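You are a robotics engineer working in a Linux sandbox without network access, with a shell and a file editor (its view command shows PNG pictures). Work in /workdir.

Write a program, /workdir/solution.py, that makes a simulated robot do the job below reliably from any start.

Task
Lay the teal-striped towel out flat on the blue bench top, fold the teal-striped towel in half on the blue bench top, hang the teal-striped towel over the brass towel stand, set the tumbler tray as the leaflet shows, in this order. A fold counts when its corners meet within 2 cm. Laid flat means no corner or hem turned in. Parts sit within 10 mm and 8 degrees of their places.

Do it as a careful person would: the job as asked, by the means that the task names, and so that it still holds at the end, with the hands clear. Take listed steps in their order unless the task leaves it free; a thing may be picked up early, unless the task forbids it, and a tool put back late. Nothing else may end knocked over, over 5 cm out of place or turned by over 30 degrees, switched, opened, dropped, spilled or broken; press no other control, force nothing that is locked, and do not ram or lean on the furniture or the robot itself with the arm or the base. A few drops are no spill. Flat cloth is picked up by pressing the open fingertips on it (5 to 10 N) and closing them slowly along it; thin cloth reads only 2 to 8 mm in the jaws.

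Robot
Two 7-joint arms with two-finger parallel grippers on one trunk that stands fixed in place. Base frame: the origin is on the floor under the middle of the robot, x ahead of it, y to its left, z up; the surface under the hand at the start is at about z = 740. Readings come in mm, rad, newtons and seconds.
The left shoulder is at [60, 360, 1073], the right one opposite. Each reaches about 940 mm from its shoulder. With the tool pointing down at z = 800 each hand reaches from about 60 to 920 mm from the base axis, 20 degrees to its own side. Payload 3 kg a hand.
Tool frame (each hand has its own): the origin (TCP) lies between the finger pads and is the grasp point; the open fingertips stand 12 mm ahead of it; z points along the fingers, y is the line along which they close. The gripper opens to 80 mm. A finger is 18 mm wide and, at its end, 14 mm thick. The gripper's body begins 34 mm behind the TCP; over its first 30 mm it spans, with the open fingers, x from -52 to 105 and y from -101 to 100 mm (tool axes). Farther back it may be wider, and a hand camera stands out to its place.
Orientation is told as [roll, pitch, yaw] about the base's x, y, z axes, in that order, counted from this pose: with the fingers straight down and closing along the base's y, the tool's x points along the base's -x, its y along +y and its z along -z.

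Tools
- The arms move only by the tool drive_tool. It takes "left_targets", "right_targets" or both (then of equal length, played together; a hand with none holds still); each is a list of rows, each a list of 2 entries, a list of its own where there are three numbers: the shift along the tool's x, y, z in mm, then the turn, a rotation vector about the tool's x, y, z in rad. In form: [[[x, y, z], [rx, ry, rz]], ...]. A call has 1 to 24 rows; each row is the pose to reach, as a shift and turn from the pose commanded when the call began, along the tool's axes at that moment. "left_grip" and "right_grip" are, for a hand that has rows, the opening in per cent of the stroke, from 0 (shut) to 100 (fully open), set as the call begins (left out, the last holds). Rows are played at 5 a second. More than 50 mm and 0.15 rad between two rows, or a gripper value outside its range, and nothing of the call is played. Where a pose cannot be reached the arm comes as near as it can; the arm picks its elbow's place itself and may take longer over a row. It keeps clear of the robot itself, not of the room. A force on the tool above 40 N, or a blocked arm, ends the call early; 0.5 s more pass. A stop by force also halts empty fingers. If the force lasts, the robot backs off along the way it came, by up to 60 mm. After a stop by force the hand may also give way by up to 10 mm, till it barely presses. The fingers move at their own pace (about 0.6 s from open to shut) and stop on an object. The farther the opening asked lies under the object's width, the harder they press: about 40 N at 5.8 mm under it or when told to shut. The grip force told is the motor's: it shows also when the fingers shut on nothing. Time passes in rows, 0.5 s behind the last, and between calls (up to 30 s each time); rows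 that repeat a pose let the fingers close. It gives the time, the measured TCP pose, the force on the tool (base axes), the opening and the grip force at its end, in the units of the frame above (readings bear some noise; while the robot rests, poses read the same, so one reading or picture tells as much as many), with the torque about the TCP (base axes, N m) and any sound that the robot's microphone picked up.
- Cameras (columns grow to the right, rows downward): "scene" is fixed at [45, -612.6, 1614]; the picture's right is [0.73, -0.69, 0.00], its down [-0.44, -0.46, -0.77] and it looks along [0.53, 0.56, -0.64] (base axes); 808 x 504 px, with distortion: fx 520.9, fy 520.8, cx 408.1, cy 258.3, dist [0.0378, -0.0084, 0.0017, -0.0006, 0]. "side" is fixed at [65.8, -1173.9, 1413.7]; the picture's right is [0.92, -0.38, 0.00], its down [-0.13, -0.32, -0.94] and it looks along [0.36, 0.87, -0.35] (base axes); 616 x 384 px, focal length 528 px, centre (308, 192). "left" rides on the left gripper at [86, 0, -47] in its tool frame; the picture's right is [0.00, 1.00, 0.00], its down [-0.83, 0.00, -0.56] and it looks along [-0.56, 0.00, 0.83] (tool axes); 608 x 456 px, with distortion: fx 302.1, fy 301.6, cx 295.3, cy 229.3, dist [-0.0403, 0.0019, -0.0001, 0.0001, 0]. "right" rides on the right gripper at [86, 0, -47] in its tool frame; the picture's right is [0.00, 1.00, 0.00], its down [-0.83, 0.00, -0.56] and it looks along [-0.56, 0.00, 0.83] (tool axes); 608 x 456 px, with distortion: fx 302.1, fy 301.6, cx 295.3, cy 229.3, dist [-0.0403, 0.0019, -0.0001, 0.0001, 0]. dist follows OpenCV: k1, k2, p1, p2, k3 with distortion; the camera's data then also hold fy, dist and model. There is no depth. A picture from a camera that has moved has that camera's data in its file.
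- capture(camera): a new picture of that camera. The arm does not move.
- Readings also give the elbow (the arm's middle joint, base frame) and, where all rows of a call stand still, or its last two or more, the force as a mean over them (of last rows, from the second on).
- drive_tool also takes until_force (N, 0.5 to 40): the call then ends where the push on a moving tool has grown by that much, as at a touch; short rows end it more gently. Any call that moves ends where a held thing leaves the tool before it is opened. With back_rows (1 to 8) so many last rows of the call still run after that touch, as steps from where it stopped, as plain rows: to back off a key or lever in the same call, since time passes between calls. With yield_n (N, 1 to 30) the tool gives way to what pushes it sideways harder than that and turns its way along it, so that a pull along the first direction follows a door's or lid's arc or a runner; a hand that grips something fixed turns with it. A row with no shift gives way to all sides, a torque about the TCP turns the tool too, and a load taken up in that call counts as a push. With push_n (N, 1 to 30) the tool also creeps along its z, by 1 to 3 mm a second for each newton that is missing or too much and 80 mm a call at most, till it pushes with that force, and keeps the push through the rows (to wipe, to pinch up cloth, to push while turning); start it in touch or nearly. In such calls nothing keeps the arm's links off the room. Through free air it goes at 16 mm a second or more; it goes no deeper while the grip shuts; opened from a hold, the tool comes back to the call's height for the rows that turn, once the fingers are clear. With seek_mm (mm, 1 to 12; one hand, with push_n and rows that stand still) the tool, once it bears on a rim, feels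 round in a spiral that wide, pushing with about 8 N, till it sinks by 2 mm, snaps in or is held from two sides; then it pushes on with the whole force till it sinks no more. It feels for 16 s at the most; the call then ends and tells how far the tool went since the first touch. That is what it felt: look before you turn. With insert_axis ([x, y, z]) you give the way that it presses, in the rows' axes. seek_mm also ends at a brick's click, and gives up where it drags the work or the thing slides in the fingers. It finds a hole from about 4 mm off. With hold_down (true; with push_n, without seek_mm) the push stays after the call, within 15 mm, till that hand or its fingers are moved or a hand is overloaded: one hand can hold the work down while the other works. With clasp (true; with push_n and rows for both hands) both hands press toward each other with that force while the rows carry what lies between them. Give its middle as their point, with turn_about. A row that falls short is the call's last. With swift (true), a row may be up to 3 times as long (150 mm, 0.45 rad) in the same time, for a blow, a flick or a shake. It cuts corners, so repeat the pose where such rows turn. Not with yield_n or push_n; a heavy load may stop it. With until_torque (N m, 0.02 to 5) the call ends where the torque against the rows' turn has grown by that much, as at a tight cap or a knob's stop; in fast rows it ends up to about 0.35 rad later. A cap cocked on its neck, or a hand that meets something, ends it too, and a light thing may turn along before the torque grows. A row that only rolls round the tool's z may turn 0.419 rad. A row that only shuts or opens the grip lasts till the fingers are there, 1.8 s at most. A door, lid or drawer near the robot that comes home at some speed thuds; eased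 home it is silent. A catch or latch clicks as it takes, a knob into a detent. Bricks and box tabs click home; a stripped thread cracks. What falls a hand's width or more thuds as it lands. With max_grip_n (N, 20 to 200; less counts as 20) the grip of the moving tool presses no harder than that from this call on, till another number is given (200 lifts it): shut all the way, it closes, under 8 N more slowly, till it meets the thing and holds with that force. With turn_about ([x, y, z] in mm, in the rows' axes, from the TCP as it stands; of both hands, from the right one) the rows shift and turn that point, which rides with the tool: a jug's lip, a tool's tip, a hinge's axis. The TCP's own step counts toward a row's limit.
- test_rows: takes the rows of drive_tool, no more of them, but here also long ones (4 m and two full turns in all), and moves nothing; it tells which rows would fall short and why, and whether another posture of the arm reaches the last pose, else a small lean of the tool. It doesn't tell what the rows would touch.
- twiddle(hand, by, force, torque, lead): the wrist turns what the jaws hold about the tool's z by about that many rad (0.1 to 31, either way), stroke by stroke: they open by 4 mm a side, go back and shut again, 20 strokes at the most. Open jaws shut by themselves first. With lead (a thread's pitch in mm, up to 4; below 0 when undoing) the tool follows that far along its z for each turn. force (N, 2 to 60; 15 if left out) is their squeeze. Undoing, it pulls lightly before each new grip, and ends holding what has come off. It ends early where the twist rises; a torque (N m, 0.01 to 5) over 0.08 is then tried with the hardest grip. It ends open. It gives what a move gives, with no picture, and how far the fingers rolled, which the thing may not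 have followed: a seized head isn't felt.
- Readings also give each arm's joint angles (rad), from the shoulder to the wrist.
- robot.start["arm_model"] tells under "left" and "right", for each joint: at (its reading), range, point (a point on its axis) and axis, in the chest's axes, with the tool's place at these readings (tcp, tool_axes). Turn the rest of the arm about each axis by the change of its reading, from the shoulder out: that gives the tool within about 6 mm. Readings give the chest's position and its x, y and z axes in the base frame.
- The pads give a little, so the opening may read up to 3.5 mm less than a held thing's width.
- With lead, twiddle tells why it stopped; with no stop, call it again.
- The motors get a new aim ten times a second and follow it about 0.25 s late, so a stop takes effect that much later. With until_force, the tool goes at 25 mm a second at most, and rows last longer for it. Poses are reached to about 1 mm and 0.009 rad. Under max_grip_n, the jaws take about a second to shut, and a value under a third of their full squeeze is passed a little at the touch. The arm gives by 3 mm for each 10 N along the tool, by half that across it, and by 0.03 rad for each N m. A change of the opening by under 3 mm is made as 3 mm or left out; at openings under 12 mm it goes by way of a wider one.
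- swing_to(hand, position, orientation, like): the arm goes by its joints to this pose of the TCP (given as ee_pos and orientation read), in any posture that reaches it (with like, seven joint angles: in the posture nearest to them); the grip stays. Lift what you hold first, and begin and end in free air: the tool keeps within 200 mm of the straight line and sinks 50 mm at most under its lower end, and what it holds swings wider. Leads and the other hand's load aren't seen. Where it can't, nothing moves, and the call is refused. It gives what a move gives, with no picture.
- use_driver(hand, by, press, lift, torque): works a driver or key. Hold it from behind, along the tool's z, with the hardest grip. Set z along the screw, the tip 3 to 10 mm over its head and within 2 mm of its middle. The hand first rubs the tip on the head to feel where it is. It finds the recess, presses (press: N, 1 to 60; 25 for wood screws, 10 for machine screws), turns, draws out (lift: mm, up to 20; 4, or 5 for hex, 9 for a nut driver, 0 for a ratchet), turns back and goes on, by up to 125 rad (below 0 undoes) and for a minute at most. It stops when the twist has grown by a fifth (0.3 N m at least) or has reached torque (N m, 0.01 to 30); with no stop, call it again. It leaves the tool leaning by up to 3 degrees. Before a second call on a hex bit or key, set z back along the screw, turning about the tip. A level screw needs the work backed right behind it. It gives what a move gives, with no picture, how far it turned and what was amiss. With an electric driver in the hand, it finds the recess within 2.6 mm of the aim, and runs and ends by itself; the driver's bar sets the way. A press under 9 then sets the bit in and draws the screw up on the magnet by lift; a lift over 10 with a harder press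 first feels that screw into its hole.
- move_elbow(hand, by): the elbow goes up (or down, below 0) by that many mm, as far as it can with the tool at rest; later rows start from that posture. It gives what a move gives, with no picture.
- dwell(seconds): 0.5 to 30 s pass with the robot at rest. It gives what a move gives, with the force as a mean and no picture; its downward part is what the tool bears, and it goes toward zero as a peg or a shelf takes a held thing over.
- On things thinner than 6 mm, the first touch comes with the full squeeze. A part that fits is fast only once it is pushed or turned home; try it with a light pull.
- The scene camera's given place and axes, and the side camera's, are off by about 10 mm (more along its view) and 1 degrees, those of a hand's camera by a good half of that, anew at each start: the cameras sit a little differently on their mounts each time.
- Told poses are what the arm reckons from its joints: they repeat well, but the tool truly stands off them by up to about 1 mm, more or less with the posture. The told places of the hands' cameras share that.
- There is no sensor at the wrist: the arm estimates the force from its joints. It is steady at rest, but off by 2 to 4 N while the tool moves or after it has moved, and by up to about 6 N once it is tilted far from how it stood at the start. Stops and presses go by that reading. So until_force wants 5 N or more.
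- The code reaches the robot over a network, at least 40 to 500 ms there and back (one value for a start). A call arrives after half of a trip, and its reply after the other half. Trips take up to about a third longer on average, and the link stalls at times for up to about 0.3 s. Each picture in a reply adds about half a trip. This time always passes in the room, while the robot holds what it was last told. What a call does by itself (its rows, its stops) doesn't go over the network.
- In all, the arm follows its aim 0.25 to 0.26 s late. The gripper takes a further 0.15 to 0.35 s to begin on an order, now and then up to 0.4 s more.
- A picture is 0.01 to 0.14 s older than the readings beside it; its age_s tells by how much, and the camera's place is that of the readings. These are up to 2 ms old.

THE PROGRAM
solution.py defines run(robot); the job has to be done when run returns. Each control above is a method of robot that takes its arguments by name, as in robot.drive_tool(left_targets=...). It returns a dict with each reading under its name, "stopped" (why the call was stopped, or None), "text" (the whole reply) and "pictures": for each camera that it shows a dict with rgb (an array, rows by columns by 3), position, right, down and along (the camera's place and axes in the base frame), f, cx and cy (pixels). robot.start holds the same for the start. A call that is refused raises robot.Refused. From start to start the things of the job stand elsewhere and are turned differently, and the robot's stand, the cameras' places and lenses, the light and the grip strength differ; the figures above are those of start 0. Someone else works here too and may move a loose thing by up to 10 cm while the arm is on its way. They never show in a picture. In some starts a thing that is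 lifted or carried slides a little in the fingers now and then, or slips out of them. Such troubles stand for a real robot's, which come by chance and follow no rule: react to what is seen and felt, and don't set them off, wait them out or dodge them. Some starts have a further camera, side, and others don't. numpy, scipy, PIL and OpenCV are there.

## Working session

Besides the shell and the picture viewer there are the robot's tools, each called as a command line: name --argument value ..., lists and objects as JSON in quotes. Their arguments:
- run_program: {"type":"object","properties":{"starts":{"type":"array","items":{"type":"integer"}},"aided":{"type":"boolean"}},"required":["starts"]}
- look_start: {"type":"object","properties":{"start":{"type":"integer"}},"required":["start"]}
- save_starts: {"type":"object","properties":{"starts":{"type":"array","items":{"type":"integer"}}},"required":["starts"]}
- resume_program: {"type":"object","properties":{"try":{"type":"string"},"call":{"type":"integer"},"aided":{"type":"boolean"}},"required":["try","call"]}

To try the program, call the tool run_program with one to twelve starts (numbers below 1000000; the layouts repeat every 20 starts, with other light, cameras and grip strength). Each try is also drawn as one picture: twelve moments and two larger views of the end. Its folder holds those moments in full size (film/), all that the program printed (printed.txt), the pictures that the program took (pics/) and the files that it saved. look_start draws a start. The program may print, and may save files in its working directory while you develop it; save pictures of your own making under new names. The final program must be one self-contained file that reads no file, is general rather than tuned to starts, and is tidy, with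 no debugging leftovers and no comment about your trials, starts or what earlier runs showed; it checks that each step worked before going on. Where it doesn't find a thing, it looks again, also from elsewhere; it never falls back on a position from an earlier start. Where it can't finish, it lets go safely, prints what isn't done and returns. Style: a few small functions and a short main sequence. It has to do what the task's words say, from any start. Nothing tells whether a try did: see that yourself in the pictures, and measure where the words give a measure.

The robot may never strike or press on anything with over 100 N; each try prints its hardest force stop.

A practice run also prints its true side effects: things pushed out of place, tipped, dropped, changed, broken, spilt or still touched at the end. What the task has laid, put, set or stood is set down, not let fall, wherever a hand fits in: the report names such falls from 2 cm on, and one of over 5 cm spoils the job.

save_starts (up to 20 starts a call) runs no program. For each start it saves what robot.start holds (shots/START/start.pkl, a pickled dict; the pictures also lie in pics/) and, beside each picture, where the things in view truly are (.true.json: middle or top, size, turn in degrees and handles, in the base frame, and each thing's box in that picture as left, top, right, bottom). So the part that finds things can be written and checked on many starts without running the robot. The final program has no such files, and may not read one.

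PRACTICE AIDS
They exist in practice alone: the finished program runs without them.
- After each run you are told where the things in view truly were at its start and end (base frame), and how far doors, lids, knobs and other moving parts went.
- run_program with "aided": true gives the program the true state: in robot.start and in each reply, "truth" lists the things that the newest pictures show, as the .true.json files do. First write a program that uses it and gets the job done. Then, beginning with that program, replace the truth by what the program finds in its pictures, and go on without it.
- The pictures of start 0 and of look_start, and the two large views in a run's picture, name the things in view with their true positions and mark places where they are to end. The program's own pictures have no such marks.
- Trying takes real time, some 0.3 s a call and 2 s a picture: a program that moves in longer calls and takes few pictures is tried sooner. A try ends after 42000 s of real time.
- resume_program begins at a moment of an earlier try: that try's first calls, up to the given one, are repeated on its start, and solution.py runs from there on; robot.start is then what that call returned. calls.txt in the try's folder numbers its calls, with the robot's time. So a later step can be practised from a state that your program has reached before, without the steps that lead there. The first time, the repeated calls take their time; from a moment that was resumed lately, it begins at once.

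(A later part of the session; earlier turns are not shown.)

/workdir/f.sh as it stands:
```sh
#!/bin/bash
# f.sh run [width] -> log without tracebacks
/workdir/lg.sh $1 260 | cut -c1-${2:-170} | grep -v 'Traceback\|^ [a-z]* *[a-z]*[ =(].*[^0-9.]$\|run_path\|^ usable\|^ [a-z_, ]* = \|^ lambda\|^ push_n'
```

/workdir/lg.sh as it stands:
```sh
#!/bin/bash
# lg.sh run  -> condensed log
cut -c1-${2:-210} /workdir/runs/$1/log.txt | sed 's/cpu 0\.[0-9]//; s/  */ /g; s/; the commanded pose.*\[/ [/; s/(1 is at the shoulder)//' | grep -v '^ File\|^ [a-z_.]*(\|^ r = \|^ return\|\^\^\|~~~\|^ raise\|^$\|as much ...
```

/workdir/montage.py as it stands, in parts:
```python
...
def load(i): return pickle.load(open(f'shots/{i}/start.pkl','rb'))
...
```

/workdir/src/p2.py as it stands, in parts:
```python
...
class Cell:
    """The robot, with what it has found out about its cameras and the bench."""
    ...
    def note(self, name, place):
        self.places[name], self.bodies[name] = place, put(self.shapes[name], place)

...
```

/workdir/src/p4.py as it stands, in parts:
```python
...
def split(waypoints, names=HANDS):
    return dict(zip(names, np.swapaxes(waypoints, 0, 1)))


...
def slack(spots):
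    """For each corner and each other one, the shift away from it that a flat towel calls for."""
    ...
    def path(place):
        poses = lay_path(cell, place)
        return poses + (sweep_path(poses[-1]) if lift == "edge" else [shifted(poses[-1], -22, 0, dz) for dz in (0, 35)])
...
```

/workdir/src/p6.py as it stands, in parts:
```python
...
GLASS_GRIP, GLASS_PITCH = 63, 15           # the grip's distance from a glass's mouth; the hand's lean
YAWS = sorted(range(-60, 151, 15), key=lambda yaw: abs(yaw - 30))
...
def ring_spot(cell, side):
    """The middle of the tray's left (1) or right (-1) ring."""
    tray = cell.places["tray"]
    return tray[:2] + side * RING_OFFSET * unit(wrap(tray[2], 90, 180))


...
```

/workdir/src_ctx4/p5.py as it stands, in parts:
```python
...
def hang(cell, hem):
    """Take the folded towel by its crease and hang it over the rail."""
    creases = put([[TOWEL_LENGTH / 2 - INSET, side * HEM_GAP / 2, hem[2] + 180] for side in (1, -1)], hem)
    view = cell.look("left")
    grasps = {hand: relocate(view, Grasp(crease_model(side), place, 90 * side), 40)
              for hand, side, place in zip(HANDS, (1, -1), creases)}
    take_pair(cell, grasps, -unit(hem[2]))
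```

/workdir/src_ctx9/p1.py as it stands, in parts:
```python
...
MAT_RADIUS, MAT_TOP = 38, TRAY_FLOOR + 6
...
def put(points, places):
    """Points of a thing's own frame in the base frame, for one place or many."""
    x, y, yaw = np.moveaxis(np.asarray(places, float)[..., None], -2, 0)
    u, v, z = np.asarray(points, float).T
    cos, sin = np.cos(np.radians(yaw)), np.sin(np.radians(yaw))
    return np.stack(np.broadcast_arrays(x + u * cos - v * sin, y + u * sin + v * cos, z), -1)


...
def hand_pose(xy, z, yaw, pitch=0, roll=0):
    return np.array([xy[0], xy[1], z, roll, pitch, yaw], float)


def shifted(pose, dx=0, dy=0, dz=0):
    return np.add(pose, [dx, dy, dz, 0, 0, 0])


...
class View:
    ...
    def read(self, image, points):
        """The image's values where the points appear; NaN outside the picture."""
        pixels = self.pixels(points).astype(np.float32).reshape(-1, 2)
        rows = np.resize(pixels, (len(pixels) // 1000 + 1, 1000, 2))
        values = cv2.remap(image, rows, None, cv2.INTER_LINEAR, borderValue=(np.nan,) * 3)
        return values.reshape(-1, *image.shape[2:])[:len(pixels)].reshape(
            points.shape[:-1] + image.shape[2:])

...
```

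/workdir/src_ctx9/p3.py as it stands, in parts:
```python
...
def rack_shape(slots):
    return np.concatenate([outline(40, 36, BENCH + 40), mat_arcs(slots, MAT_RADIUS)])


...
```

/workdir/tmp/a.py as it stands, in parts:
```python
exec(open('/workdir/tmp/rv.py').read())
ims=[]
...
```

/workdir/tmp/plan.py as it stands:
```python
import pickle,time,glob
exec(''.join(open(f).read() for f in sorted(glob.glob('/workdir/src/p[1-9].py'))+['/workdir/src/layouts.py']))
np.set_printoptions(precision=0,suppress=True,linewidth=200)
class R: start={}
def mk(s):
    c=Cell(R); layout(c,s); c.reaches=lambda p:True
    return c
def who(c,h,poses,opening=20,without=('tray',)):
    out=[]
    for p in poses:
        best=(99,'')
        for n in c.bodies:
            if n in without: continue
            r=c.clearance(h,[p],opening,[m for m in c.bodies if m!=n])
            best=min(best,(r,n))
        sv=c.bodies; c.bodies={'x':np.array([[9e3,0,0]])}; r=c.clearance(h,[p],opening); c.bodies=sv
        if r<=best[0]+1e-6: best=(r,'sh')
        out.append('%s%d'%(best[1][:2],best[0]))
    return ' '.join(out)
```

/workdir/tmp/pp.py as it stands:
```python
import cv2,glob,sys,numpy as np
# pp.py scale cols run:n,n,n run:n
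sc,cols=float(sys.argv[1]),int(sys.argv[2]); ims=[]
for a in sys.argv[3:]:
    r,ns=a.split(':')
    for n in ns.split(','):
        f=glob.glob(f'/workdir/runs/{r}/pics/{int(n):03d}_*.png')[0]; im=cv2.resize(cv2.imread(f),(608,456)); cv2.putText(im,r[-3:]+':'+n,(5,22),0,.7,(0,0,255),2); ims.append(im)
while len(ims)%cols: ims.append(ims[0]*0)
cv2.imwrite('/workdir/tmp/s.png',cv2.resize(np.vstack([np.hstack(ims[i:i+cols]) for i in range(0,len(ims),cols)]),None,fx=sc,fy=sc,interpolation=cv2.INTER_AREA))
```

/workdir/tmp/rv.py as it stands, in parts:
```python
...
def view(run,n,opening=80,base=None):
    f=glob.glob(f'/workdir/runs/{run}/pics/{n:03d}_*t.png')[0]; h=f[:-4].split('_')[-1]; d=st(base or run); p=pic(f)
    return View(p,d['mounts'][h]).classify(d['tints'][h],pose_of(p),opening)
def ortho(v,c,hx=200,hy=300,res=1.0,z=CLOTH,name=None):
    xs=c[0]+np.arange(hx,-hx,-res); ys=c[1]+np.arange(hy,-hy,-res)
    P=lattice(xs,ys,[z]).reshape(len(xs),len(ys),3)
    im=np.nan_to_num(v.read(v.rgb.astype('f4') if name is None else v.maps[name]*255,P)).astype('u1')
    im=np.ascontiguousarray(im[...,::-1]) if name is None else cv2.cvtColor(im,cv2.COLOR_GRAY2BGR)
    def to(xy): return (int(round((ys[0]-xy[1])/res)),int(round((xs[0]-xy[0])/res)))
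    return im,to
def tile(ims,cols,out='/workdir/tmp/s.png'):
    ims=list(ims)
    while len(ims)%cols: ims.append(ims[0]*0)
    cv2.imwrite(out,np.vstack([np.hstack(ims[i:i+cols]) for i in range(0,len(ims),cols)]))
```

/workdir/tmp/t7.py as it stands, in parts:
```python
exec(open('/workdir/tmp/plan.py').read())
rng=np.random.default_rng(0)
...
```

run_program --starts '[509,511,505,512,500,508,529,531,525,502,504,517]'

```text
start 509: the program ran to its end; ended at 1021 s after 596 calls; force stops 0; side effects: none; picture: runs/061_start509/film.png
truly, at the start (base frame, mm): 
truly, at the end (base frame, mm): teal-striped towel middle [464.0, 462.0, 912.0], its own corners [[320.0, 481.0, 867.0], [606.0, 486.0, 861.0], [609.0, 461.0, 835.0], [316.0, 478.0, 835.0]], 13% lying open; blue bench top top [565.0, 70.0, 740.0], turned -90.0 degrees; tumbler tray middle [301.0, -295.0, 744.0], turned -96.0 degrees; round mat middle [295.0, -343.0, 749.0], turned 117.0 degrees; tooth glass middle [306.0, -246.0, 795.0], turned -69.0 degrees; round mat middle [305.0, -246.0, 749.0], turned -55.0 degrees; tooth glass middle [434.0, -439.0, 783.0], turned -59.0 degrees; coaster rack middle [525.0, -102.0, 757.0], turned -119.0 degrees
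[208.5] SETBACK stopped in row 5 (right hand): the held thing left the tool; the commanded pose is now the measured one flat_step>lay_anew>spread>carry>move
[693.6] towel done ['corners', 'edge', 'edge', 'diagonal', 'edge'] 1
[830.0] SETBACK there is no room to set the brown down glass_step>set_down>go>choose
[874.5] SETBACK there is no room to set the brown down glass_step>set_down>go>choose
[916.0] SETBACK there is no room to set the brown down glass_step>set_down>go>choose
[955.1] SETBACK there is no room to set the brown down glass_step>set_down>go>choose
[1001.2] SETBACK there is no room to set the brown down glass_step>set_down>go>choose
Not done: set the tumbler tray (there is no room to set the brown down).

start 511: the program ran to its end; ended at 430 s after 252 calls; force stops 0; side effects: none; picture: runs/061_start511/film.png
truly, at the start (base frame, mm): 
truly, at the end (base frame, mm): teal-striped towel middle [460.0, 461.0, 913.0], its own corners [[607.0, 482.0, 860.0], [316.0, 477.0, 864.0], [315.0, 472.0, 841.0], [609.0, 473.0, 850.0]], 13% lying open; blue bench top top [565.0, 70.0, 740.0], turned -90.0 degrees; tumbler tray middle [305.0, -231.0, 744.0], turned 88.0 degrees; round mat middle [302.0, -279.0, 749.0], turned 117.0 degrees; tooth glass middle [308.0, -184.0, 795.0], turned -86.0 degrees; round mat middle [306.0, -184.0, 749.0], turned 119.0 degrees; tooth glass middle [306.0, -274.0, 795.0], turned -120.0 degrees
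[238.7] towel done ['corners'] 0
[423.0] tray done 0
The job is done.

start 505: the program ran to its end; ended at 409 s after 277 calls; force stops 0; side effects: none; picture: runs/061_start505/film.png
truly, at the start (base frame, mm): 
truly, at the end (base frame, mm): teal-striped towel middle [462.0, 261.0, 912.0], its own corners [[606.0, 283.0, 855.0], [313.0, 277.0, 866.0], [316.0, 274.0, 845.0], [608.0, 279.0, 847.0]], 13% lying open; blue bench top top [565.0, -130.0, 740.0], turned -90.0 degrees; tumbler tray middle [319.0, -377.0, 744.0], turned -95.0 degrees; round mat middle [316.0, -426.0, 749.0], turned 130.0 degrees; tooth glass middle [326.0, -329.0, 795.0], turned -71.0 degrees; round mat middle [322.0, -328.0, 749.0], turned 98.0 degrees; tooth glass middle [317.0, -422.0, 795.0], turned -115.0 degrees; coaster rack middle [450.0, -353.0, 757.0], turned -59.0 degrees
[236.7] towel done ['corners'] 0
[400.8] tray done 0
The job is done.

start 512: the program ran to its end; ended at 617 s after 402 calls; force stops 0; side effects: none; picture: runs/061_start512/film.png
truly, at the start (base frame, mm): 
truly, at the end (base frame, mm): teal-striped towel middle [564.0, 461.0, 913.0], its own corners [[707.0, 482.0, 856.0], [425.0, 474.0, 871.0], [417.0, 468.0, 845.0], [711.0, 474.0, 847.0]], 13% lying open; blue bench top top [665.0, 70.0, 740.0], turned -90.0 degrees; tumbler tray middle [406.0, -258.0, 744.0], turned -95.0 degrees; round mat middle [401.0, -306.0, 749.0], turned 117.0 degrees; tooth glass middle [412.0, -209.0, 795.0], turned -112.0 degrees; round mat middle [412.0, -214.0, 749.0], turned 117.0 degrees; tooth glass middle [404.0, -302.0, 795.0], turned -124.0 degrees
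[ 86.5] SETBACK the fingers did not catch the towel flat_step>lay_anew>take_near_edge>pinch
[257.8] SETBACK there is no room to fold the towel fold_step>fold_over>lay_lower_half>plan_fold>choose
[438.5] towel done ['corners'] 2
[610.4] tray done 2
The job is done.

start 500: the program ran to its end; ended at 410 s after 277 calls; force stops 0; side effects: none; picture: runs/061_start500/film.png
truly, at the start (base frame, mm): 
truly, at the end (base frame, mm): teal-striped towel middle [513.0, 411.0, 913.0], its own corners [[658.0, 435.0, 862.0], [366.0, 429.0, 873.0], [368.0, 425.0, 850.0], [661.0, 433.0, 852.0]], 13% lying open; blue bench top top [615.0, 20.0, 740.0], turned -90.0 degrees; tumbler tray middle [405.0, -219.0, 744.0], turned -82.0 degrees; round mat middle [413.0, -263.0, 749.0], turned -59.0 degrees; tooth glass middle [401.0, -168.0, 795.0], turned -114.0 degrees; round mat middle [401.0, -170.0, 749.0], turned 122.0 degrees; tooth glass middle [413.0, -263.0, 795.0], turned -59.0 degrees
[259.5] towel done ['corners'] 0
[403.6] tray done 0
The job is done.

start 508: the program ran to its end; ended at 510 s after 298 calls; force stops 0; side effects: none; picture: runs/061_start508/film.png
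truly, at the start (base frame, mm): 
truly, at the end (base frame, mm): teal-striped towel middle [458.0, 360.0, 913.0], its own corners [[603.0, 382.0, 868.0], [315.0, 377.0, 868.0], [315.0, 373.0, 846.0], [608.0, 376.0, 855.0]], 13% lying open; blue bench top top [565.0, -30.0, 740.0], turned -90.0 degrees; tumbler tray middle [333.0, -440.0, 744.0], turned -107.0 degrees; round mat middle [319.0, -486.0, 749.0], turned 118.0 degrees; tooth glass middle [347.0, -394.0, 795.0], turned -78.0 degrees; round mat middle [346.0, -397.0, 749.0], turned 102.0 degrees; tooth glass middle [322.0, -482.0, 795.0], turned -101.0 degrees; coaster rack middle [528.0, -285.0, 757.0], turned -121.0 degrees
[286.0] towel done ['corners'] 0
[434.1] SETBACK stopped in row 3 (right hand): the held thing left the tool; the commanded pose is now the measured one glass_step>pick_up>move
[502.9] tray done 1
The job is done.

start 529: the program ran to its end; ended at 497 s after 289 calls; force stops 0; side effects: none; picture: runs/061_start529/film.png
truly, at the start (base frame, mm): 
truly, at the end (base frame, mm): teal-striped towel middle [461.0, 461.0, 913.0], its own corners [[604.0, 485.0, 860.0], [313.0, 480.0, 875.0], [315.0, 476.0, 851.0], [607.0, 476.0, 850.0]], 13% lying open; blue bench top top [565.0, 70.0, 740.0], turned -90.0 degrees; tumbler tray middle [301.0, -295.0, 744.0], turned -96.0 degrees; round mat middle [294.0, -342.0, 749.0], turned 111.0 degrees; tooth glass middle [308.0, -246.0, 795.0], turned -70.0 degrees; round mat middle [307.0, -245.0, 749.0], turned -57.0 degrees; tooth glass middle [300.0, -339.0, 795.0], turned -58.0 degrees
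[299.1] towel done ['corners'] 0
[490.1] tray done 0
The job is done.

start 531: the program ran to its end; ended at 453 s after 288 calls; force stops 0; side effects: none; picture: runs/061_start531/film.png
truly, at the start (base frame, mm): 
truly, at the end (base frame, mm): teal-striped towel middle [464.0, 460.0, 913.0], its own corners [[608.0, 481.0, 863.0], [317.0, 481.0, 874.0], [316.0, 475.0, 853.0], [611.0, 474.0, 851.0]], 13% lying open; blue bench top top [565.0, 70.0, 740.0], turned -90.0 degrees; tumbler tray middle [305.0, -231.0, 744.0], turned 88.0 degrees; round mat middle [303.0, -278.0, 749.0], turned 117.0 degrees; tooth glass middle [307.0, -185.0, 795.0], turned -86.0 degrees; round mat middle [308.0, -186.0, 749.0], turned 117.0 degrees; tooth glass middle [303.0, -278.0, 795.0], turned -123.0 degrees
[234.8] towel done ['corners'] 0
[447.0] tray done 0
The job is done.

start 525: the program ran to its end; ended at 457 s after 274 calls; force stops 0; side effects: none; picture: runs/061_start525/film.png
truly, at the start (base frame, mm): 
truly, at the end (base frame, mm): teal-striped towel middle [459.0, 261.0, 913.0], its own corners [[607.0, 282.0, 867.0], [317.0, 277.0, 865.0], [315.0, 273.0, 844.0], [609.0, 277.0, 852.0]], 13% lying open; blue bench top top [565.0, -130.0, 740.0], turned -90.0 degrees; tumbler tray middle [319.0, -377.0, 744.0], turned -95.0 degrees; round mat middle [316.0, -424.0, 749.0], turned 132.0 degrees; tooth glass middle [326.0, -328.0, 795.0], turned -66.0 degrees; round mat middle [324.0, -327.0, 749.0], turned 99.0 degrees; tooth glass middle [317.0, -422.0, 795.0], turned -116.0 degrees; coaster rack middle [450.0, -353.0, 757.0], turned -59.0 degrees
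[248.5] towel done ['corners'] 0
[450.9] tray done 0
The job is done.

start 502: the program ran to its end; ended at 322 s after 258 calls; force stops 0; side effects: none; picture: runs/061_start502/film.png
truly, at the start (base frame, mm): 
truly, at the end (base frame, mm): teal-striped towel middle [558.0, 361.0, 913.0], its own corners [[704.0, 384.0, 867.0], [415.0, 378.0, 871.0], [413.0, 374.0, 849.0], [707.0, 377.0, 854.0]], 13% lying open; blue bench top top [665.0, -30.0, 740.0], turned -90.0 degrees; tumbler tray middle [439.0, -429.0, 744.0], turned 80.0 degrees; round mat middle [432.0, -477.0, 749.0], turned 117.0 degrees; tooth glass middle [448.0, -379.0, 795.0], turned -50.0 degrees; round mat middle [447.0, -380.0, 749.0], turned 117.0 degrees; tooth glass middle [431.0, -473.0, 795.0], turned -50.0 degrees
[186.2] towel done ['corners'] 0
[310.2] tray done 0
The job is done.

start 504: the program ran to its end; ended at 454 s after 309 calls; force stops 0; side effects: none; picture: runs/061_start504/film.png
truly, at the start (base frame, mm): 
truly, at the end (base frame, mm): teal-striped towel middle [564.0, 461.0, 913.0], its own corners [[706.0, 484.0, 856.0], [415.0, 479.0, 870.0], [417.0, 475.0, 846.0], [711.0, 477.0, 846.0]], 12% lying open; blue bench top top [665.0, 70.0, 740.0], turned -90.0 degrees; tumbler tray middle [430.0, -277.0, 744.0], turned 83.0 degrees; round mat middle [425.0, -323.0, 749.0], turned 117.0 degrees; tooth glass middle [439.0, -228.0, 795.0], turned -72.0 degrees; round mat middle [435.0, -230.0, 749.0], turned 114.0 degrees; tooth glass middle [426.0, -321.0, 795.0], turned -2.0 degrees
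[194.0] towel done ['corners'] 0
[330.3] SETBACK stopped in row 3 (right hand): the held thing left the tool; the commanded pose is now the measured one glass_step>pick_up>move
[441.9] tray done 1
The job is done.

start 517: the program ran to its end; ended at 446 s after 256 calls; force stops 0; side effects: none; picture: runs/061_start517/film.png
truly, at the start (base frame, mm): 
truly, at the end (base frame, mm): teal-striped towel middle [564.0, 460.0, 913.0], its own corners [[704.0, 488.0, 861.0], [418.0, 473.0, 879.0], [416.0, 467.0, 856.0], [709.0, 476.0, 851.0]], 13% lying open; blue bench top top [665.0, 70.0, 740.0], turned -90.0 degrees; tumbler tray middle [428.0, -151.0, 744.0], turned -110.0 degrees; round mat middle [410.0, -194.0, 749.0], turned -56.0 degrees; tooth glass middle [445.0, -106.0, 795.0], turned -64.0 degrees; round mat middle [442.0, -107.0, 749.0], turned -56.0 degrees; tooth glass middle [413.0, -195.0, 795.0], turned -92.0 degrees
[271.4] towel done ['corners'] 0
[437.8] tray done 0
The job is done.
```

```bash
cd /workdir; for s in 500 502 504 505 508 509 511 512 517 525 529 531; do echo $s; grep -h "fold error\|lower \[" runs/061_start$s/log.txt; awk '/CHECKPOINT fold/{f=1} /CHECKPOINT hang/{f=0} f&&/pinch right/' runs/061_start$s/log.txt | tr -s ' '; done
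```

```text
500
[178.4] lower [316. 113.   0.] [318. 119.  -1.] [3. 4.] 256.0
[194.4] fold error [-4.  0.  1. -7.] [318. 119.  -1.]
[223.0] pinch right L [492. 244. 759. 0. -0. -91.] 12.6 R [490. -17. 759. -0. -0. 94.] 13.9 cpu 0.2
502
[121.1] lower [344.  64.   0.] [339.  73.  -1.] [5. 3.] 255.0
[132.7] fold error [-8. -0. -4. -5.] [339.  73.  -1.]
[154.5] pinch right L [507. 199. 759. -0. -0. -93.] 10.7 R [508. -60. 759. 0. -0. 92.] 11.1 cpu 0.2
504
[117.4] lower [346. 165.   0.] [353. 173.  -1.] [3. 3.] 255.0
[131.3] fold error [-3.  3. -3. -5.] [353. 173.  -1.]
[158.8] pinch right L [523. 299. 759. 0. -0. -94.] 12.2 R [524. 41. 760. -0. -0. 92.] 12.9 cpu 0.2
505
[160.9] lower [280. -33.   0.] [281. -30.  -2.] [4. 2.] 258.0
[176.0] fold error [-6.  1. -3. -4.] [281. -30.  -2.]
[202.3] pinch right L [452. 94. 759. 0. -0. -95.] 9.7 R [ 451. -164. 761. -0. 0. 95.] 10.4 cpu 0.2
508
[201.1] lower [280.  44.   0.] [282.  47.  -1.] [2. 3.] 257.0
[218.8] fold error [-2.  1. -0. -4.] [282.  47.  -1.]
[248.6] pinch right L [456. 174. 759. -0. -0. -92.] 10.3 R [455. -88. 758. -0. 0. 94.] 10.5 cpu 0.2
509
[599.7] lower [320. 184.   0.] [305. 220.  -3.] [2. 6.] 253.0
[617.1] fold error [-1.  3.  5. -7.] [305. 220.  -3.]
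[646.5] pinch right L [480. 341. 760. 0. -0. -92.] 9.3 R [478. 80. 758. 0. -0. 96.] 10.8 cpu 0.2
511
[147.9] lower [320. 166.   0.] [328. 174.  -0.] [4. 3.] 255.0
[165.6] fold error [-5.  7. -4. -1.] [328. 174.  -0.]
[194.7] pinch right L [498. 300. 758. 0. 0. -96.] 11.5 R [502. 41. 759. -0. 0. 97.] 13.0 cpu 0.2
512
[353.6] lower [346. 145.   0.] [357. 140.  -1.] [3. 2.] 256.0
[369.5] fold error [-4. -0.  3. -1.] [357. 140.  -1.]
[400.8] pinch right L [525. 268. 760. 0. -0. -94.] 11.1 R [530. 9. 759. 0. -0. 95.] 12.1 cpu 0.2
517
[181.3] lower [346. 161.   0.] [357. 170.  -2.] [2. 3.] 252.0
[197.6] fold error [-6. -3. -7. -9.] [357. 170.  -2.]
[232.2] pinch right L [527. 289. 758. 0. -0. -96.] 10.5 R [516. 31. 759. -0. -0. 93.] 10.5 cpu 0.2
525
[165.7] lower [280. -34.   0.] [282. -29.  -0.] [4. 5.] 257.0
[180.6] fold error [-3.  1. -1. -3.] [282. -29.  -0.]
[211.4] pinch right L [454. 100. 759. 0. -0. -92.] 10.9 R [ 457. -163. 759. -0. 0. 96.] 10.1 cpu 0.2
529
[207.5] lower [320. 185.   0.] [324. 194.  -1.] [3. 3.] 257.0
[223.8] fold error [-6.  1. -3. -6.] [324. 194.  -1.]
[254.5] pinch right L [495. 319. 759. 0. 0. -94.] 12.9 R [492. 64. 761. 0. 10. 95.] 14.0 cpu 0.3
531
[144.8] lower [320. 164.   0.] [322. 171.  -0.] [2. 2.] 254.0
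[159.5] fold error [-6.  3. -7. -3.] [322. 171.  -0.]
[189.1] pinch right L [490. 296. 759. 0. -0. -94.] 11.5 R [492. 37. 760. 0. 0. 96.] 12.0 cpu 0.4
```

```bash
cd /workdir && ./f.sh 061_start509 220 | grep -v "locate\|posture\| edge -\?1 " | head -150 | cut -c1-200
```

```text
[ 9.6] CHECKPOINT survey
[ 21.6] flat [0.67, 0.83, 0.77, 0.5] [354. 226. 352. 354.] [343. 194. 373. -19. 538. 211. 488. 139.]
[ 21.6] plan_flat corners [446. 169. 0.] L [ 336. 149. 1133. 0. 9. -0.] 0.0 R [ 420. -451. 1119. 0. -0. 33.] 80.1 
[ 38.5] pinch left L [ 341. 188. 757. 0. -0. -113.] 8.7 R [ 420. -451. 1119. 0. -0. 33.] 80.1 
[ 58.7] pinch right L [373. 314. 829. -0. 0. -90.] 5.1 R [372. -14. 755. -0. 0. 85.] 6.6 
[ 58.7] take_near_edge L [373. 314. 829. -0. 0. -90.] 5.1 R [372. -14. 755. -0. 0. 85.] 6.6 
[ 73.5] spread L [342. 388. 773. 0. 45. -90.] 4.8 R [346. -47. 771. -1. -0. 90.] 3.6 
[ 84.4] flat [0.75, 0.94, 0.86, 0.82] [72. 37. 72. 29.] [341. 422. 310. 15. 526. 435. 565. -4.]
[ 84.4] blunt [9. 6. 5. 6.]
[ 97.0] slide left L [357. 329. 832. 0. 43. -65.] 0.0 R [ 421. -449. 1120. -0. -0. 33.] 79.8 cpu 1.1
[ 97.0] smooth left L [357. 329. 832. 0. 43. -65.] 0.0 R [ 421. -449. 1120. -0. -0. 33.] 79.8 cpu 1.1
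[102.8] flat [0.86, 0.94, 0.87, 0.82] [100. 44. 100. 26.] [287. 419. 316. 2. 442. 451. 572. 29.]
[102.8] plan_flat edge [436. 169. 0.] L [ 391. 217. 1134. -0. 9. -0.] 0.0 R [ 420. -450. 1120. -0. -0. 33.] 79.8 
[117.0] slide left L [470. 333. 833. 0. 42. -65.] 0.0 R [ 420. -450. 1120. -0. 0. 33.] 79.8 
[128.3] pinch left L [461. 401. 760. -0. 30. -95.] 3.6 R [ 420. -450. 1120. -0. -0. 33.] 79.8 
[142.8] slide right L [461. 401. 760. -0. 30. -95.] 3.3 R [532. 61. 852. -0. 0. 0.] 0.0 
[162.5] slide right L [461. 401. 760. -0. 30. -95.] 3.3 R [493. 90. 851. -0. 1. 0.] 0.0 
[180.1] missed right [538. 70. 757. -0. 20. 122.] [541. 65. 103.]
[196.2] missed right [544. 64. 757. 0. 20. 139.] [555. 56. 119.]
[207.0] pinch right L [461. 401. 760. -0. 30. -95.] 3.3 R [546. 64. 757. -0. 20. 138.] 2.7 
 [208.5] stop/sound: stopped in row 5 (right hand): the held thing left the tool []
[208.5] SETBACK stopped in row 5 (right hand): the held thing left the tool; the commanded pose is now the measured one flat_step>lay_anew>spread>carry>move
[215.9] put_down L [434. 360. 807. -0. 30. -95.] 43.2 R [530. 77. 850. 0. 20. 138.] 0.0 
[215.9] lay_down L [434. 360. 807. -0. 30. -95.] 43.2 R [530. 77. 850. 0. 20. 138.] 0.0 
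[230.9] flat [0.74, 0.95, 0.51, 0.71] [245. 80. 245. 47.] [300. 419. 337. -8. 287. 419. 579. 49.]
[230.9] plan_flat edge [436. 169. 0.] L [ 440. 169. 1137. 0. 16. 0.] 0.0 R [ 420. -450. 1120. 0. -0. 32.] 79.8 
[245.0] slide left L [356. 257. 833. -0. 42. -65.] 0.0 R [ 420. -450. 1120. 0. -0. 32.] 79.8 
[254.8] pinch left L [316. 363. 760. -0. 30. -72.] 7.2 R [ 420. -450. 1120. 0. -0. 32.] 79.8 
[267.1] pinch right L [316. 363. 760. 0. 30. -72.] 7.2 R [336. 1. 755. -0. -1. 108.] 4.2 
[281.9] spread L [332. 389. 774. 0. 45. -90.] 6.6 R [334. -49. 772. -0. -0. 90.] 3.9 
[295.7] flat [0.68, 0.82, 0.85, 0.86] [81. 12. 81. 31.] [283. 392. 305. -54. 457. 424. 547. -7.]
[295.7] blunt [9. 3. 5. 3.]
[305.2] slide left L [287. 328. 832. 0. 42. -40.] 0.0 R [ 419. -449. 1121. 0. 0. 33.] 80.1 
[305.2] smooth left L [287. 328. 832. 0. 42. -40.] 0.0 R [ 419. -449. 1121. 0. 0. 33.] 80.1 
[309.5] flat [0.44, 0.79, 0.85, 0.85] [150. 12. 150. 61.] [294. 395. 311. -54. 393. 438. 544. 23.]
[309.5] plan_flat diagonal [466. 134. 0.] L [ 403. 188. 1136. 0. 16. 0.] 0.0 R [ 420. -450. 1120. 0. 0. 32.] 80.1 
[333.5] pinch right L [ 420. 450. 1120. -0. -0. -33.] 80.1 R [316. -48. 757. 0. -1. 42.] 6.3 
[333.5] take_any_end right L [ 420. 450. 1120. -0. -0. -33.] 80.1 R [316. -48. 757. 0. -1. 42.] 6.3 
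[350.2] trail right L [ 420. 450. 1120. 0. 0. -33.] 80.1 R [378. -11. 840. 0. 0. 90.] 4.2 
[364.4] missed left [ 382. 263. 756. 0. 0. -139.] [ 381. 262. -139.]
[374.6] pinch left L [ 378. 256. 756. -0. 0. -134.] 4.8 R [379. -12. 840. 0. 0. 90.] 4.2 
[381.4] put_down L [ 378. 256. 757. -0. 0. -134.] 4.8 R [356. -12. 810. 0. 0. 90.] 44.1 
[399.6] trail left L [380. 309. 840. 0. 0. -90.] 4.5 R [ 420. -448. 1122. -0. 0. 33.] 80.1 
[414.0] pinch right L [380. 309. 840. 0. 0. -90.] 4.5 R [398. 32. 755. 0. 0. 46.] 8.1 
[429.4] spread L [364. 354. 772. 1. 25. -90.] 4.5 R [364. -85. 773. -0. 0. 90.] 8.4 
[439.9] flat [0.51, 0.46, 0.84, 0.84] [111. 79. 184. 184.] [ 374. 368. 359. -105. 566. 273. 564. 16.]
[439.9] plan_flat edge [436. 169. 0.] L [ 471. 133. 1136. 0. 16. 0.] 0.0 R [ 419. -450. 1120. 0. 0. 33.] 80.1 
[456.1] pinch left L [386. 363. 760. -0. 30. -31.] 6.9 R [ 419. -450. 1120. 0. 0. 33.] 80.1 
[471.9] missed right [552. 24. 758. -0. 30. 129.] [558. 18. 109.]
[484.6] pinch right L [386. 363. 761. -0. 30. -31.] 6.6 R [553. 29. 757. -0. 30. 130.] 3.6 
[503.5] spread L [333. 388. 772. 1. 45. -90.] 3.6 R [335. -50. 773. -0. -0. 90.] 3.0 
[519.0] flat [0.88, 0.92, 0.85, 0.82] [3. 4. 4. 0.] [271. 387. 301. -49. 526. 404. 560. -36.]
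[519.0] blunt [2. 4. 4. 7.]
[528.3] slide left L [427. 356. 844. -0. 30. -65.] 69.6 R [ 420. -451. 1118. 0. 0. 33.] 80.1 
[533.1] flat [0.86, 0.91, 0.83, 0.81] [1. 1. 1. 1.] [275. 398. 302. -45. 532. 411. 558. -30.]
[533.1] blunt [2. 3. 4. 5.]
[533.1] CHECKPOINT flat
[539.4] hem_shift [-36. 100.] L [ 438. 24. 1087. -0. 16. -0.] 0.0 R [ 420. -450. 1120. -0. -0. 33.] 80.1 
[550.5] slide left L [387. 174. 853. 0. 0. -65.] 69.9 R [ 420. -450. 1120. -0. -0. 33.] 80.1 
[557.2] hem_shift L [ 402. 124. 1088. -0. 16. 0.] 0.0 R [ 420. -451. 1120. 0. 0. 32.] 80.1 
[567.4] pinch left L [274. 71. 756. -0. -0. 2.] 6.9 R [ 420. -451. 1120. 0. 0. 32.] 80.1 
[580.8] pinch right L [279. 91. 800. -19. -0. 2.] 6.6 R [512. 55. 756. -0. 10. 180.] 2.7 
[580.8] plan_fold [320. 184. 0.] L [279. 91. 800. -19. -0. 2.] 6.6 R [512. 55. 756. -0. 10. 180.] 2.7 
[599.7] lower [320. 184. 0.] [305. 220. -3.] [2. 6.] 253.0
[617.1] fold error [-1. 3. 5. -7.] [305. 220. -3.]
[617.1] CHECKPOINT fold
[633.0] pinch left L [480. 341. 760. 0. -0. -92.] 9.6 R [ 420. -450. 1119. 0. -0. 32.] 80.1 
[646.5] pinch right L [480. 341. 760. 0. -0. -92.] 9.3 R [478. 80. 758. 0. -0. 96.] 10.8 
[689.7] hangs 1.00
[689.7] CHECKPOINT hang
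[693.6] towel done ['corners', 'edge', 'edge', 'diagonal', 'edge'] 1
 search tray -> [ 300. -295.3 83.1] 0.87
[709.9] pick_up mat L [ 420. 449. 1120. -0. 0. -33.] 80.1 R [534. -81. 920. -0. 0. -29.] 5.1 
[717.6] set_down L [ 420. 450. 1120. -0. 0. -33.] 80.1 R [ 300. -352. 800. 43. 0. 30.] 5.1 
[723.6] lay_mat L [ 420. 449. 1120. -0. 0. -33.] 80.1 R [ 308. -366. 879. 43. 0. 30.] 76.2 
 search tray -> [ 299.9 -295.3 83.3] 0.86
 search tray -> [ 300.2 -294.8 83.3] 0.85
[744.5] pick_up mat L [ 420. 450. 1120. -0. 0. -33.] 80.1 R [ 512. -120. 920. 0. -0. -29.] 5.1 
[751.6] set_down L [ 420. 449. 1120. -0. 0. -33.] 80.1 R [ 300. -238. 799. -43. -0. 30.] 5.1 
[757.9] lay_mat L [ 420. 450. 1120. -0. 0. -33.] 80.1 R [ 292. -224. 878. -43. -0. 30.] 76.2 
 search tray -> [ 299.9 -294.7 83.3] 0.81
 search tray -> [ 300. -294.5 83.2] 0.82
 search green -> [ 435.1 -310.7 123.6] 0.84
 search green -> [ 434.8 -319.7 68.9] 0.83
 search green -> [ 429.8 -293.9 100.6] 0.67
[781.2] pick_up green L [ 420. 450. 1120. -0. 0. -33.] 80.1 R [ 435. -307. 853. -0. 15. 30.] 50.4 
[786.1] set_down L [ 420. 449. 1120. -0. 0. -33.] 80.1 R [ 306. -248. 814. 0. 15. 30.] 50.4 
 search tray -> [ 299.8 -293.8 84. ] 0.73
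 search green -> [ 300. -241.6 162.8] 0.80
 search green -> [ 305.2 -249.7 98.5] 0.80
 search green -> [ 291. -231.3 134.7] 0.59
 search tray -> [ 299.7 -294.8 83.6] 0.75
 search brown -> [ 629.6 -364.6 83.6] 0.91
 search brown -> [ 633. -373. 132.9] 0.92
 search brown -> [ 626.8 -351.6 105.1] 0.74
[824.1] pick_up brown L [ 420. 450. 1120. -0. 0. -33.] 80.1 R [ 630. -360. 853. 0. 15. 30.] 51.0 
[830.0] SETBACK there is no room to set the brown down glass_step>set_down>go>choose
 search tray -> [ 300.2 -293.5 83.2] 0.76
 search brown -> [ 431.6 -439.3 294.5] 0.88
 search brown -> [ 425.1 -432.6 286.7] 0.87
 search brown -> [ 446.8 -452.4 316.8] 0.65
[871.4] pick_up brown L [ 420. 450. 1120. -0. 0. -33.] 80.1 R [ 431. -442. 854. -0. 15. 30.] 50.7 
[874.5] SETBACK there is no room to set the brown down glass_step>set_down>go>choose
 search tray -> [ 299.7 -294.3 83.5] 0.74
 search brown -> [ 432. -441.2 91.7] 0.93
 search brown -> [ 428.9 -450.7 99.6] 0.91
 search brown -> [ 437.1 -425.7 70.4] 0.72
[912.9] pick_up brown L [ 420. 449. 1120. -0. 0. -33.] 80.1 R [ 424. -439. 864. -0. 15. 30.] 47.7 
[916.0] SETBACK there is no room to set the brown down glass_step>set_down>go>choose
 search tray -> [ 299.4 -293.9 84. ] 0.75
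 search brown -> [ 439.5 -436.2 59.7] 0.92
 search brown -> [ 429.4 -439.8 -2.9] 0.89
 search brown -> [ 462.1 -422.9 32.2] 0.67
[952.1] pick_up brown L [ 420. 449. 1120. -0. 0. -33.] 80.1 R [ 434. -440. 866. -0. 15. 30.] 48.0 
[955.1] SETBACK there is no room to set the brown down glass_step>set_down>go>choose
 search tray -> [ 300. -294.9 84. ] 0.73
 search brown -> [ 442.9 -436.6 119.1] 0.88
 search brown -> [ 445.3 -446. 131.4] 0.87
 search brown -> [ 441.4 -420. 93.6] 0.70
 search brown -> [ 440.4 -431.4 346.3] 0.87
 search brown -> [ 433.4 -426.8 -5.7] 0.85
 search brown -> [ 457.9 -442.1 137.9] 0.63
[998.1] pick_up brown L [ 420. 449. 1120. -0. 0. -33.] 80.1 R [ 441. -434. 853. 0. 15. 30.] 50.7 
[1001.2] SETBACK there is no room to set the brown down glass_step>set_down>go>choose
[1021.0] lay_down L [ 420. 449. 1120. -0. 0. -33.] 80.1 R [ 420. -448. 887. -0. 0. 33.] 72.9 
```

```bash
cd /workdir && awk '/824.1/{f=1} /871.4/{f=0} f' runs/061_start509/log.txt | grep -v "File\|^    [a-z_]* *[=(]" | cut -c1-330 | head -30; ./f.sh 061_start529 200 | grep -v "locate\|posture\| edge -\?1 " | head -30; ./f.sh 061_start529 200 | grep "set_down\|no reach" | tail; ls runs/061_start509/pics | grep png | head -40 | tr '\n' ' '; grep -n capture runs/061_start509/calls.txt | head -24 | tr '\n' ';'
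```

```text
[824.1] pick_up brown  L [ 420.  450. 1120.   -0.    0.  -33.] 80.1 R [ 630. -360.  853.    0.   15.   30.] 51.0 cpu 0.0
[830.0] SETBACK there is no room to set the brown down glass_step>set_down>go>choose
[830.0] Traceback (most recent call last):
    if step(cell, *args):
       ~~~~^^^^^^^^^^^^^
    ~~~~~~~~^^^^^^^^^^^^^^^^^^^^^^^^^^^^^^^^^^^^^^^^^^^^^^^^^^^^^^^^^^^^^^^^^^^^^^^^^^^^^^^^^^^^^
           ~~~~~~~^^^^^^^^^^^^^^^^^^^^^^^^^^^^^^^^^^^^^^^^^^^^^^^^^^^^^^^^^^^^^^^^
                 usable, what, enough)
    raise OutOfReach("there is no room to " + what)
<run_path>.OutOfReach: there is no room to set the brown down

    [846.9] stop/sound: stopped in row 8 (right hand): the force on the tool changed by as much as was asked; the commanded pose now lies on the row's line, as far along as the tool got []
    search tray -> [ 300.2 -293.5   83.2] 0.76
    search brown -> [ 431.6 -439.3  294.5] 0.88
    search brown -> [ 425.1 -432.6  286.7] 0.87
    search brown -> [ 446.8 -452.4  316.8] 0.65
    locate brown [ 432. -439.   30.] 15 -> [ 431.2 -441.9   40.4] 0.84
[ 11.6] CHECKPOINT survey
[ 24.9] flat [0.66, 0.83, 0.79, 0.51] [356. 227. 352. 356.] [343. 194. 373. -18. 537. 213. 487. 141.]
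[ 24.9] plan_flat corners [436. 170. 0.] L [ 336. 150. 1134. -0. 9. 0.] 0.0 R [ 420. -450. 1120. -0. 0. 33.] 80.0 
[ 43.2] pinch left L [ 339. 188. 756. 1. 0. -119.] 6.7 R [ 420. -450. 1120. -0. 0. 33.] 80.0 
[ 59.2] pinch right L [373. 315. 827. -0. 0. -90.] 6.2 R [374. -14. 757. -0. -1. 83.] 4.8 
[ 59.2] take_near_edge L [373. 315. 827. -0. 0. -90.] 6.2 R [374. -14. 757. -0. -1. 83.] 4.8 
[ 74.7] spread L [331. 389. 774. 0. 45. -90.] 6.2 R [333. -47. 772. -0. -0. 90.] 4.6 
[ 86.3] flat [0.71, 0.85, 0.88, 0.75] [60. 10. 60. 55.] [327. 375. 324. -55. 520. 424. 568. -12.]
[ 86.3] blunt [39. 9. 4. 7.]
[ 99.7] slide left L [360. 289. 852. -0. 15. -65.] 0.0 R [ 419. -449. 1121. -0. -0. 32.] 79.6 
[ 99.7] untuck L [360. 289. 852. -0. 15. -65.] 0.0 R [ 419. -449. 1121. -0. -0. 32.] 79.6 
[104.6] flat [0.58, 0.87, 0.88, 0.74] [74. 9. 74. 61.] [342. 375. 323. -55. 520. 420. 569. -12.]
[104.6] blunt [31. 7. 5. 6.]
[118.9] slide left L [361. 295. 853. 0. 0. -65.] 0.0 R [ 420. -450. 1120. 0. 0. 32.] 79.6 
[118.9] untuck L [361. 295. 853. 0. 0. -65.] 0.0 R [ 420. -450. 1120. 0. 0. 32.] 79.6 
[123.8] flat [0.91, 0.9, 0.87, 0.72] [27. 19. 7. 27.] [272. 364. 321. -54. 527. 414. 568. -17.]
[123.8] blunt [4. 8. 3. 7.]
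[135.0] slide left L [282. 324. 832. 0. 42. -65.] 0.0 R [ 420. -450. 1120. -0. -0. 33.] 79.6 
[135.0] smooth left L [282. 324. 832. 0. 42. -65.] 0.0 R [ 420. -450. 1120. -0. -0. 33.] 79.6 
[140.8] flat [0.9, 0.92, 0.88, 0.78] [1. 6. 0. 6.] [255. 387. 319. -51. 511. 424. 569. -14.]
[140.8] blunt [3. 9. 4. 6.]
[140.8] CHECKPOINT flat
[145.7] hem_shift [-45. 100.] L [ 404. 28. 1086. 0. 9. 0.] 0.0 R [ 420. -450. 1120. -0. -0. 32.] 79.6 
[157.8] slide left L [382. 179. 853. -0. 0. -65.] 70.4 R [ 420. -450. 1120. -0. -0. 32.] 79.6 
[162.6] hem_shift L [ 360. 128. 1086. -0. 9. 0.] 0.0 R [ 420. -450. 1120. 0. 0. 32.] 79.6 
[173.5] pinch left L [283. 62. 756. 0. -0. 7.] 4.6 R [ 420. -450. 1120. 0. 0. 32.] 79.6 
[189.1] pinch right L [288. 83. 798. -18. -0. 7.] 4.4 R [521. 78. 757. -0. 10. 186.] 4.4 
[189.1] plan_fold [320. 185. 0.] L [288. 83. 798. -18. -0. 7.] 4.4 R [521. 78. 757. -0. 10. 186.] 4.4 
[207.5] lower [320. 185. 0.] [324. 194. -1.] [3. 3.] 257.0
[223.8] fold error [-6. 1. -3. -6.] [324. 194. -1.]
[322.6] set_down L [ 420. 450. 1120. 0. 0. -32.] 80.0 R [ 303. -351. 808. 43. 0. 30.] 5.1 
[358.6] set_down L [ 420. 450. 1120. 0. 0. -32.] 80.0 R [ 300. -239. 799. -43. 0. 30.] 5.3 
[407.1] set_down L [ 420. 450. 1120. 0. 0. -32.] 80.0 R [ 306. -247. 815. 0. 15. 30.] 50.4 
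[455.2] set_down L [ 420. 450. 1120. 0. 0. -32.] 80.0 R [ 297. -340. 815. 0. 15. 30.] 51.1 
000_left.png 000_right.png 000_scene.png 000_side.png 001_left.png 002_right.png 004_left.png 005_right.png 008_left.png 009_right.png 011_left.png 012_right.png 013_side.png 020_left.png 025_left.png 035_right.png 038_right.png 058_left.png 072_left.png 087_left.png 090_left.png 109_right.png 122_right.png 125_right.png 134_right.png 137_right.png 146_right.png 153_side.png 154_left.png 155_right.png 169_left.png 182_left.png 190_right.png 208_left.png 220_left.png 231_right.png 234_right.png 251_left.png 254_left.png 262_left.png 1:1 0.1 s capture;2:2 0.5 s capture;4:4 2.4 s capture;5:5 2.7 s capture;7:7 5.5 s capture;8:8 5.8 s capture;10:10 9.8 s capture;11:11 10.1 s capture;12:12 16.1 s capture;17:17 21.8 s capture;21:21 27.4 s capture;29:29 44.7 s capture;32:32 46.9 s capture;47:47 84.6 s capture;58:58 103.0 s capture;70:70 118.9 s capture;73:73 121.0 s capture;88:88 147.7 s capture;99:99 166.5 s capture;102:102 169.1 s capture;110:110 183.0 s capture;113:113 185.1 s capture;121:121 199.3 s capture;127:127 208.7 s capture;
```

```bash
cd /workdir && ls runs/061_start509/pics | grep png | sed -n 34,40p | tr '\n' ' '; python3 tmp/pp.py 0.9 3 061_start509:20,25,58,72,208,220; cat > tmp/t6.py <<'E'
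exec(open('/workdir/tmp/plan.py').read())
d=pickle.load(open('/workdir/runs/061_start509/hang.pkl','rb'))
c=Cell(R); c.front=d['front']; c.places=d['places']; c.bodies=d['bodies']; c.shapes=d['shapes']
c.bodies["rack"] = put(rack_shape(()), c.places["rack"]); c.note('tray',np.array([299.7,-294.8,83.6]))
c.note('green',np.array([300,-241.6,0])); del c.bodies['brown']; c.load='brown'
for g in ([300,-241.6,0],[305.2,-249.7,0]):
  c.note('green',np.array(g))
  for yaw in YAWS:
    p=hand_pose(ring_spot(c,-1),MAT_TOP+GLASS_GRIP,yaw,GLASS_PITCH); print(yaw,who(c,'right',[shifted(p,dz=45),p],72),end=' | ')
  print()
E
python3 tmp/t6.py
```

```text
208_left.png 220_left.png 231_right.png 234_right.png 251_left.png 254_left.png 262_left.png 30 sh2 sh3 | 15 sh4 sh5 | 45 sh-1 sh0 | 0 sh4 gr5 | 60 sh-6 sh-3 | -15 sh3 sh4 | 75 sh-12 sh-9 | -30 sh0 sh1 | 90 sh-18 sh-14 | -45 sh-4 sh-1 | 105 sh-25 sh-20 | -60 sh-9 sh-6 | 120 sh-32 sh-25 | 135 sh-37 sh-29 | 150 sh-42 sh-32 | 
30 sh2 sh3 | 15 sh4 gr2 | 45 sh-1 sh0 | 0 sh4 gr0 | 60 sh-6 sh-3 | -15 sh3 gr2 | 75 sh-12 sh-9 | -30 sh0 sh1 | 90 sh-18 sh-14 | -45 sh-4 sh-1 | 105 sh-25 sh-20 | -60 sh-9 sh-6 | 120 sh-32 sh-25 | 135 sh-37 sh-29 | 150 sh-42 sh-32 | 
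```

View /workdir/tmp/s.png

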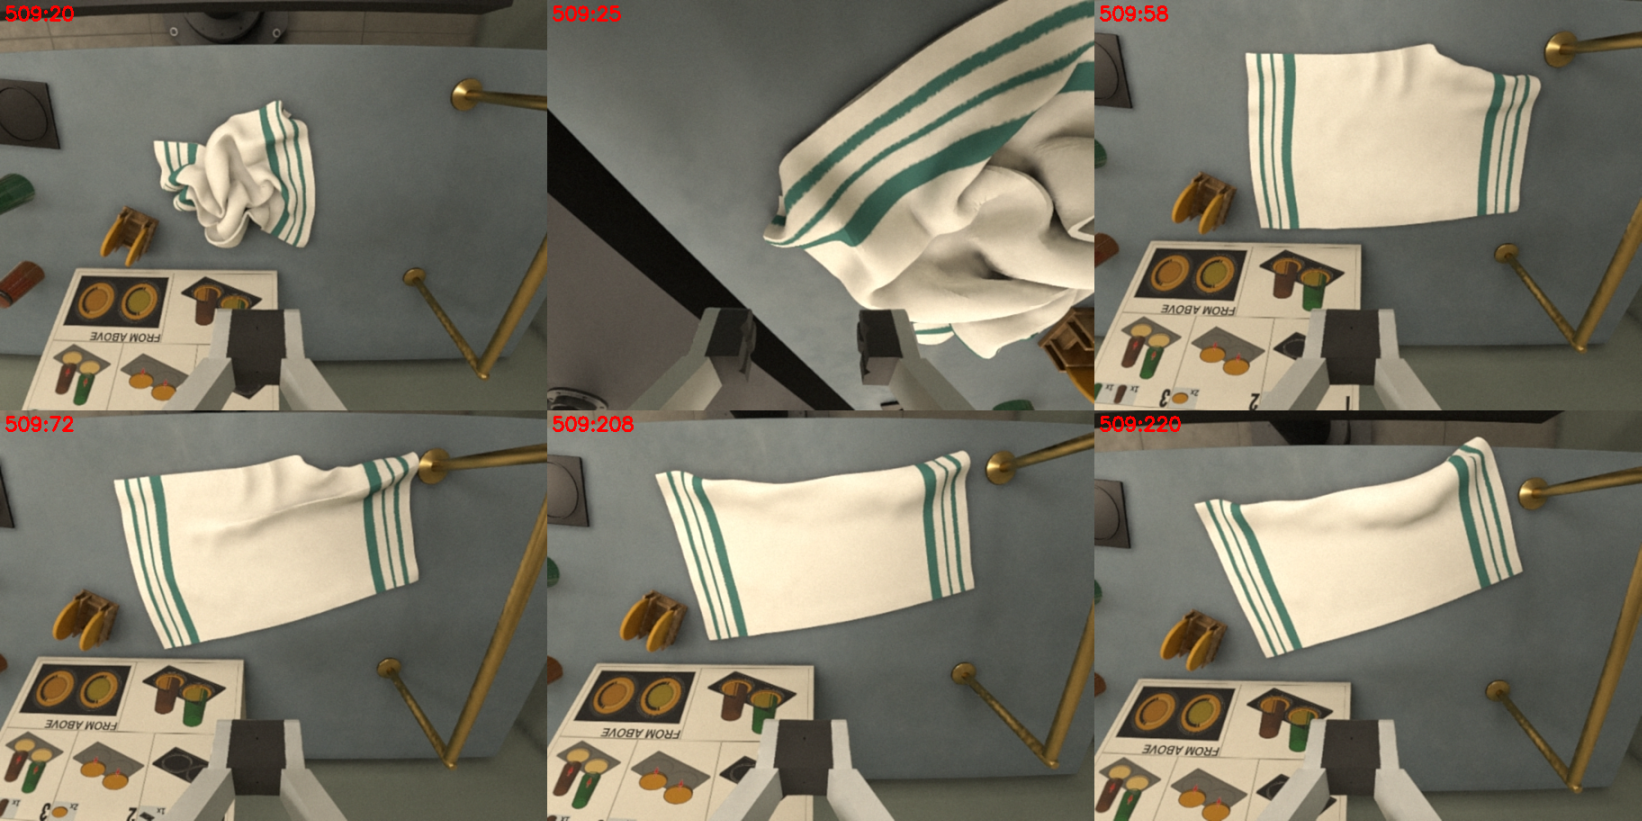

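```bash
cd /workdir && cat >> tmp/rv.py <<'E'
import re,os
def at(run,t):
    "picture number of the last capture at or before time t"
    ts=[float(l.split()[1]) for l in open(f'/workdir/runs/{run}/calls.txt') if 'capture' in l]
    ns=sorted(int(os.path.basename(f).split('_')[0]) for f in glob.glob(f'/workdir/runs/{run}/pics/*.png') if not os.path.basename(f).startswith('000'))
    assert len(ts)==len(ns),(run,len(ts),len(ns))
    return ns[int(np.argmin(abs(np.array(ts)-t)))]
def flats(pattern):
    for f in sorted(glob.glob(f'/workdir/runs/{pattern}/log.txt')):
        run=f.split('/')[-2]
        for l in open(f):
            m=re.match(r'\[ *([\d.]+)\] flat \[(.*?)\] \[(.*?)\] \[(.*?)\]',l)
            if m: yield run,float(m[1]),np.array(eval(m[2])),np.array(m[3].split(),float),np.array(m[4].split(),float).reshape(4,2)
E
cat > tmp/t8.py <<'E'
exec(open('/workdir/tmp/rv.py').read())
ims=[]
for run,t,fits,short,spots in flats(sys.argv[1]):
    if fits.min()>0.4 and 18<short.max()<155:
        v=view(run,at(run,t),0); c=spots.mean(0)
        S=np.linalg.norm(slack(spots),axis=2); i,j=np.unravel_index(S.argmax(),(4,4))
        im,to=ortho(v,c,190,280,1.4)
        for s in spots: cv2.circle(im,to(s),3,(0,0,255),-1)
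        cv2.line(im,to(spots[i]),to(spots[j]),(255,0,0),1)
        cv2.putText(im,'%s %d: %d'%(run[-3:],t,short.max()),(3,14),0,.5,(0,255,255),1); ims.append(im)
print(len(ims)); tile(ims,4)
E
python3 tmp/t8.py '061_*'
```

```text
12
```

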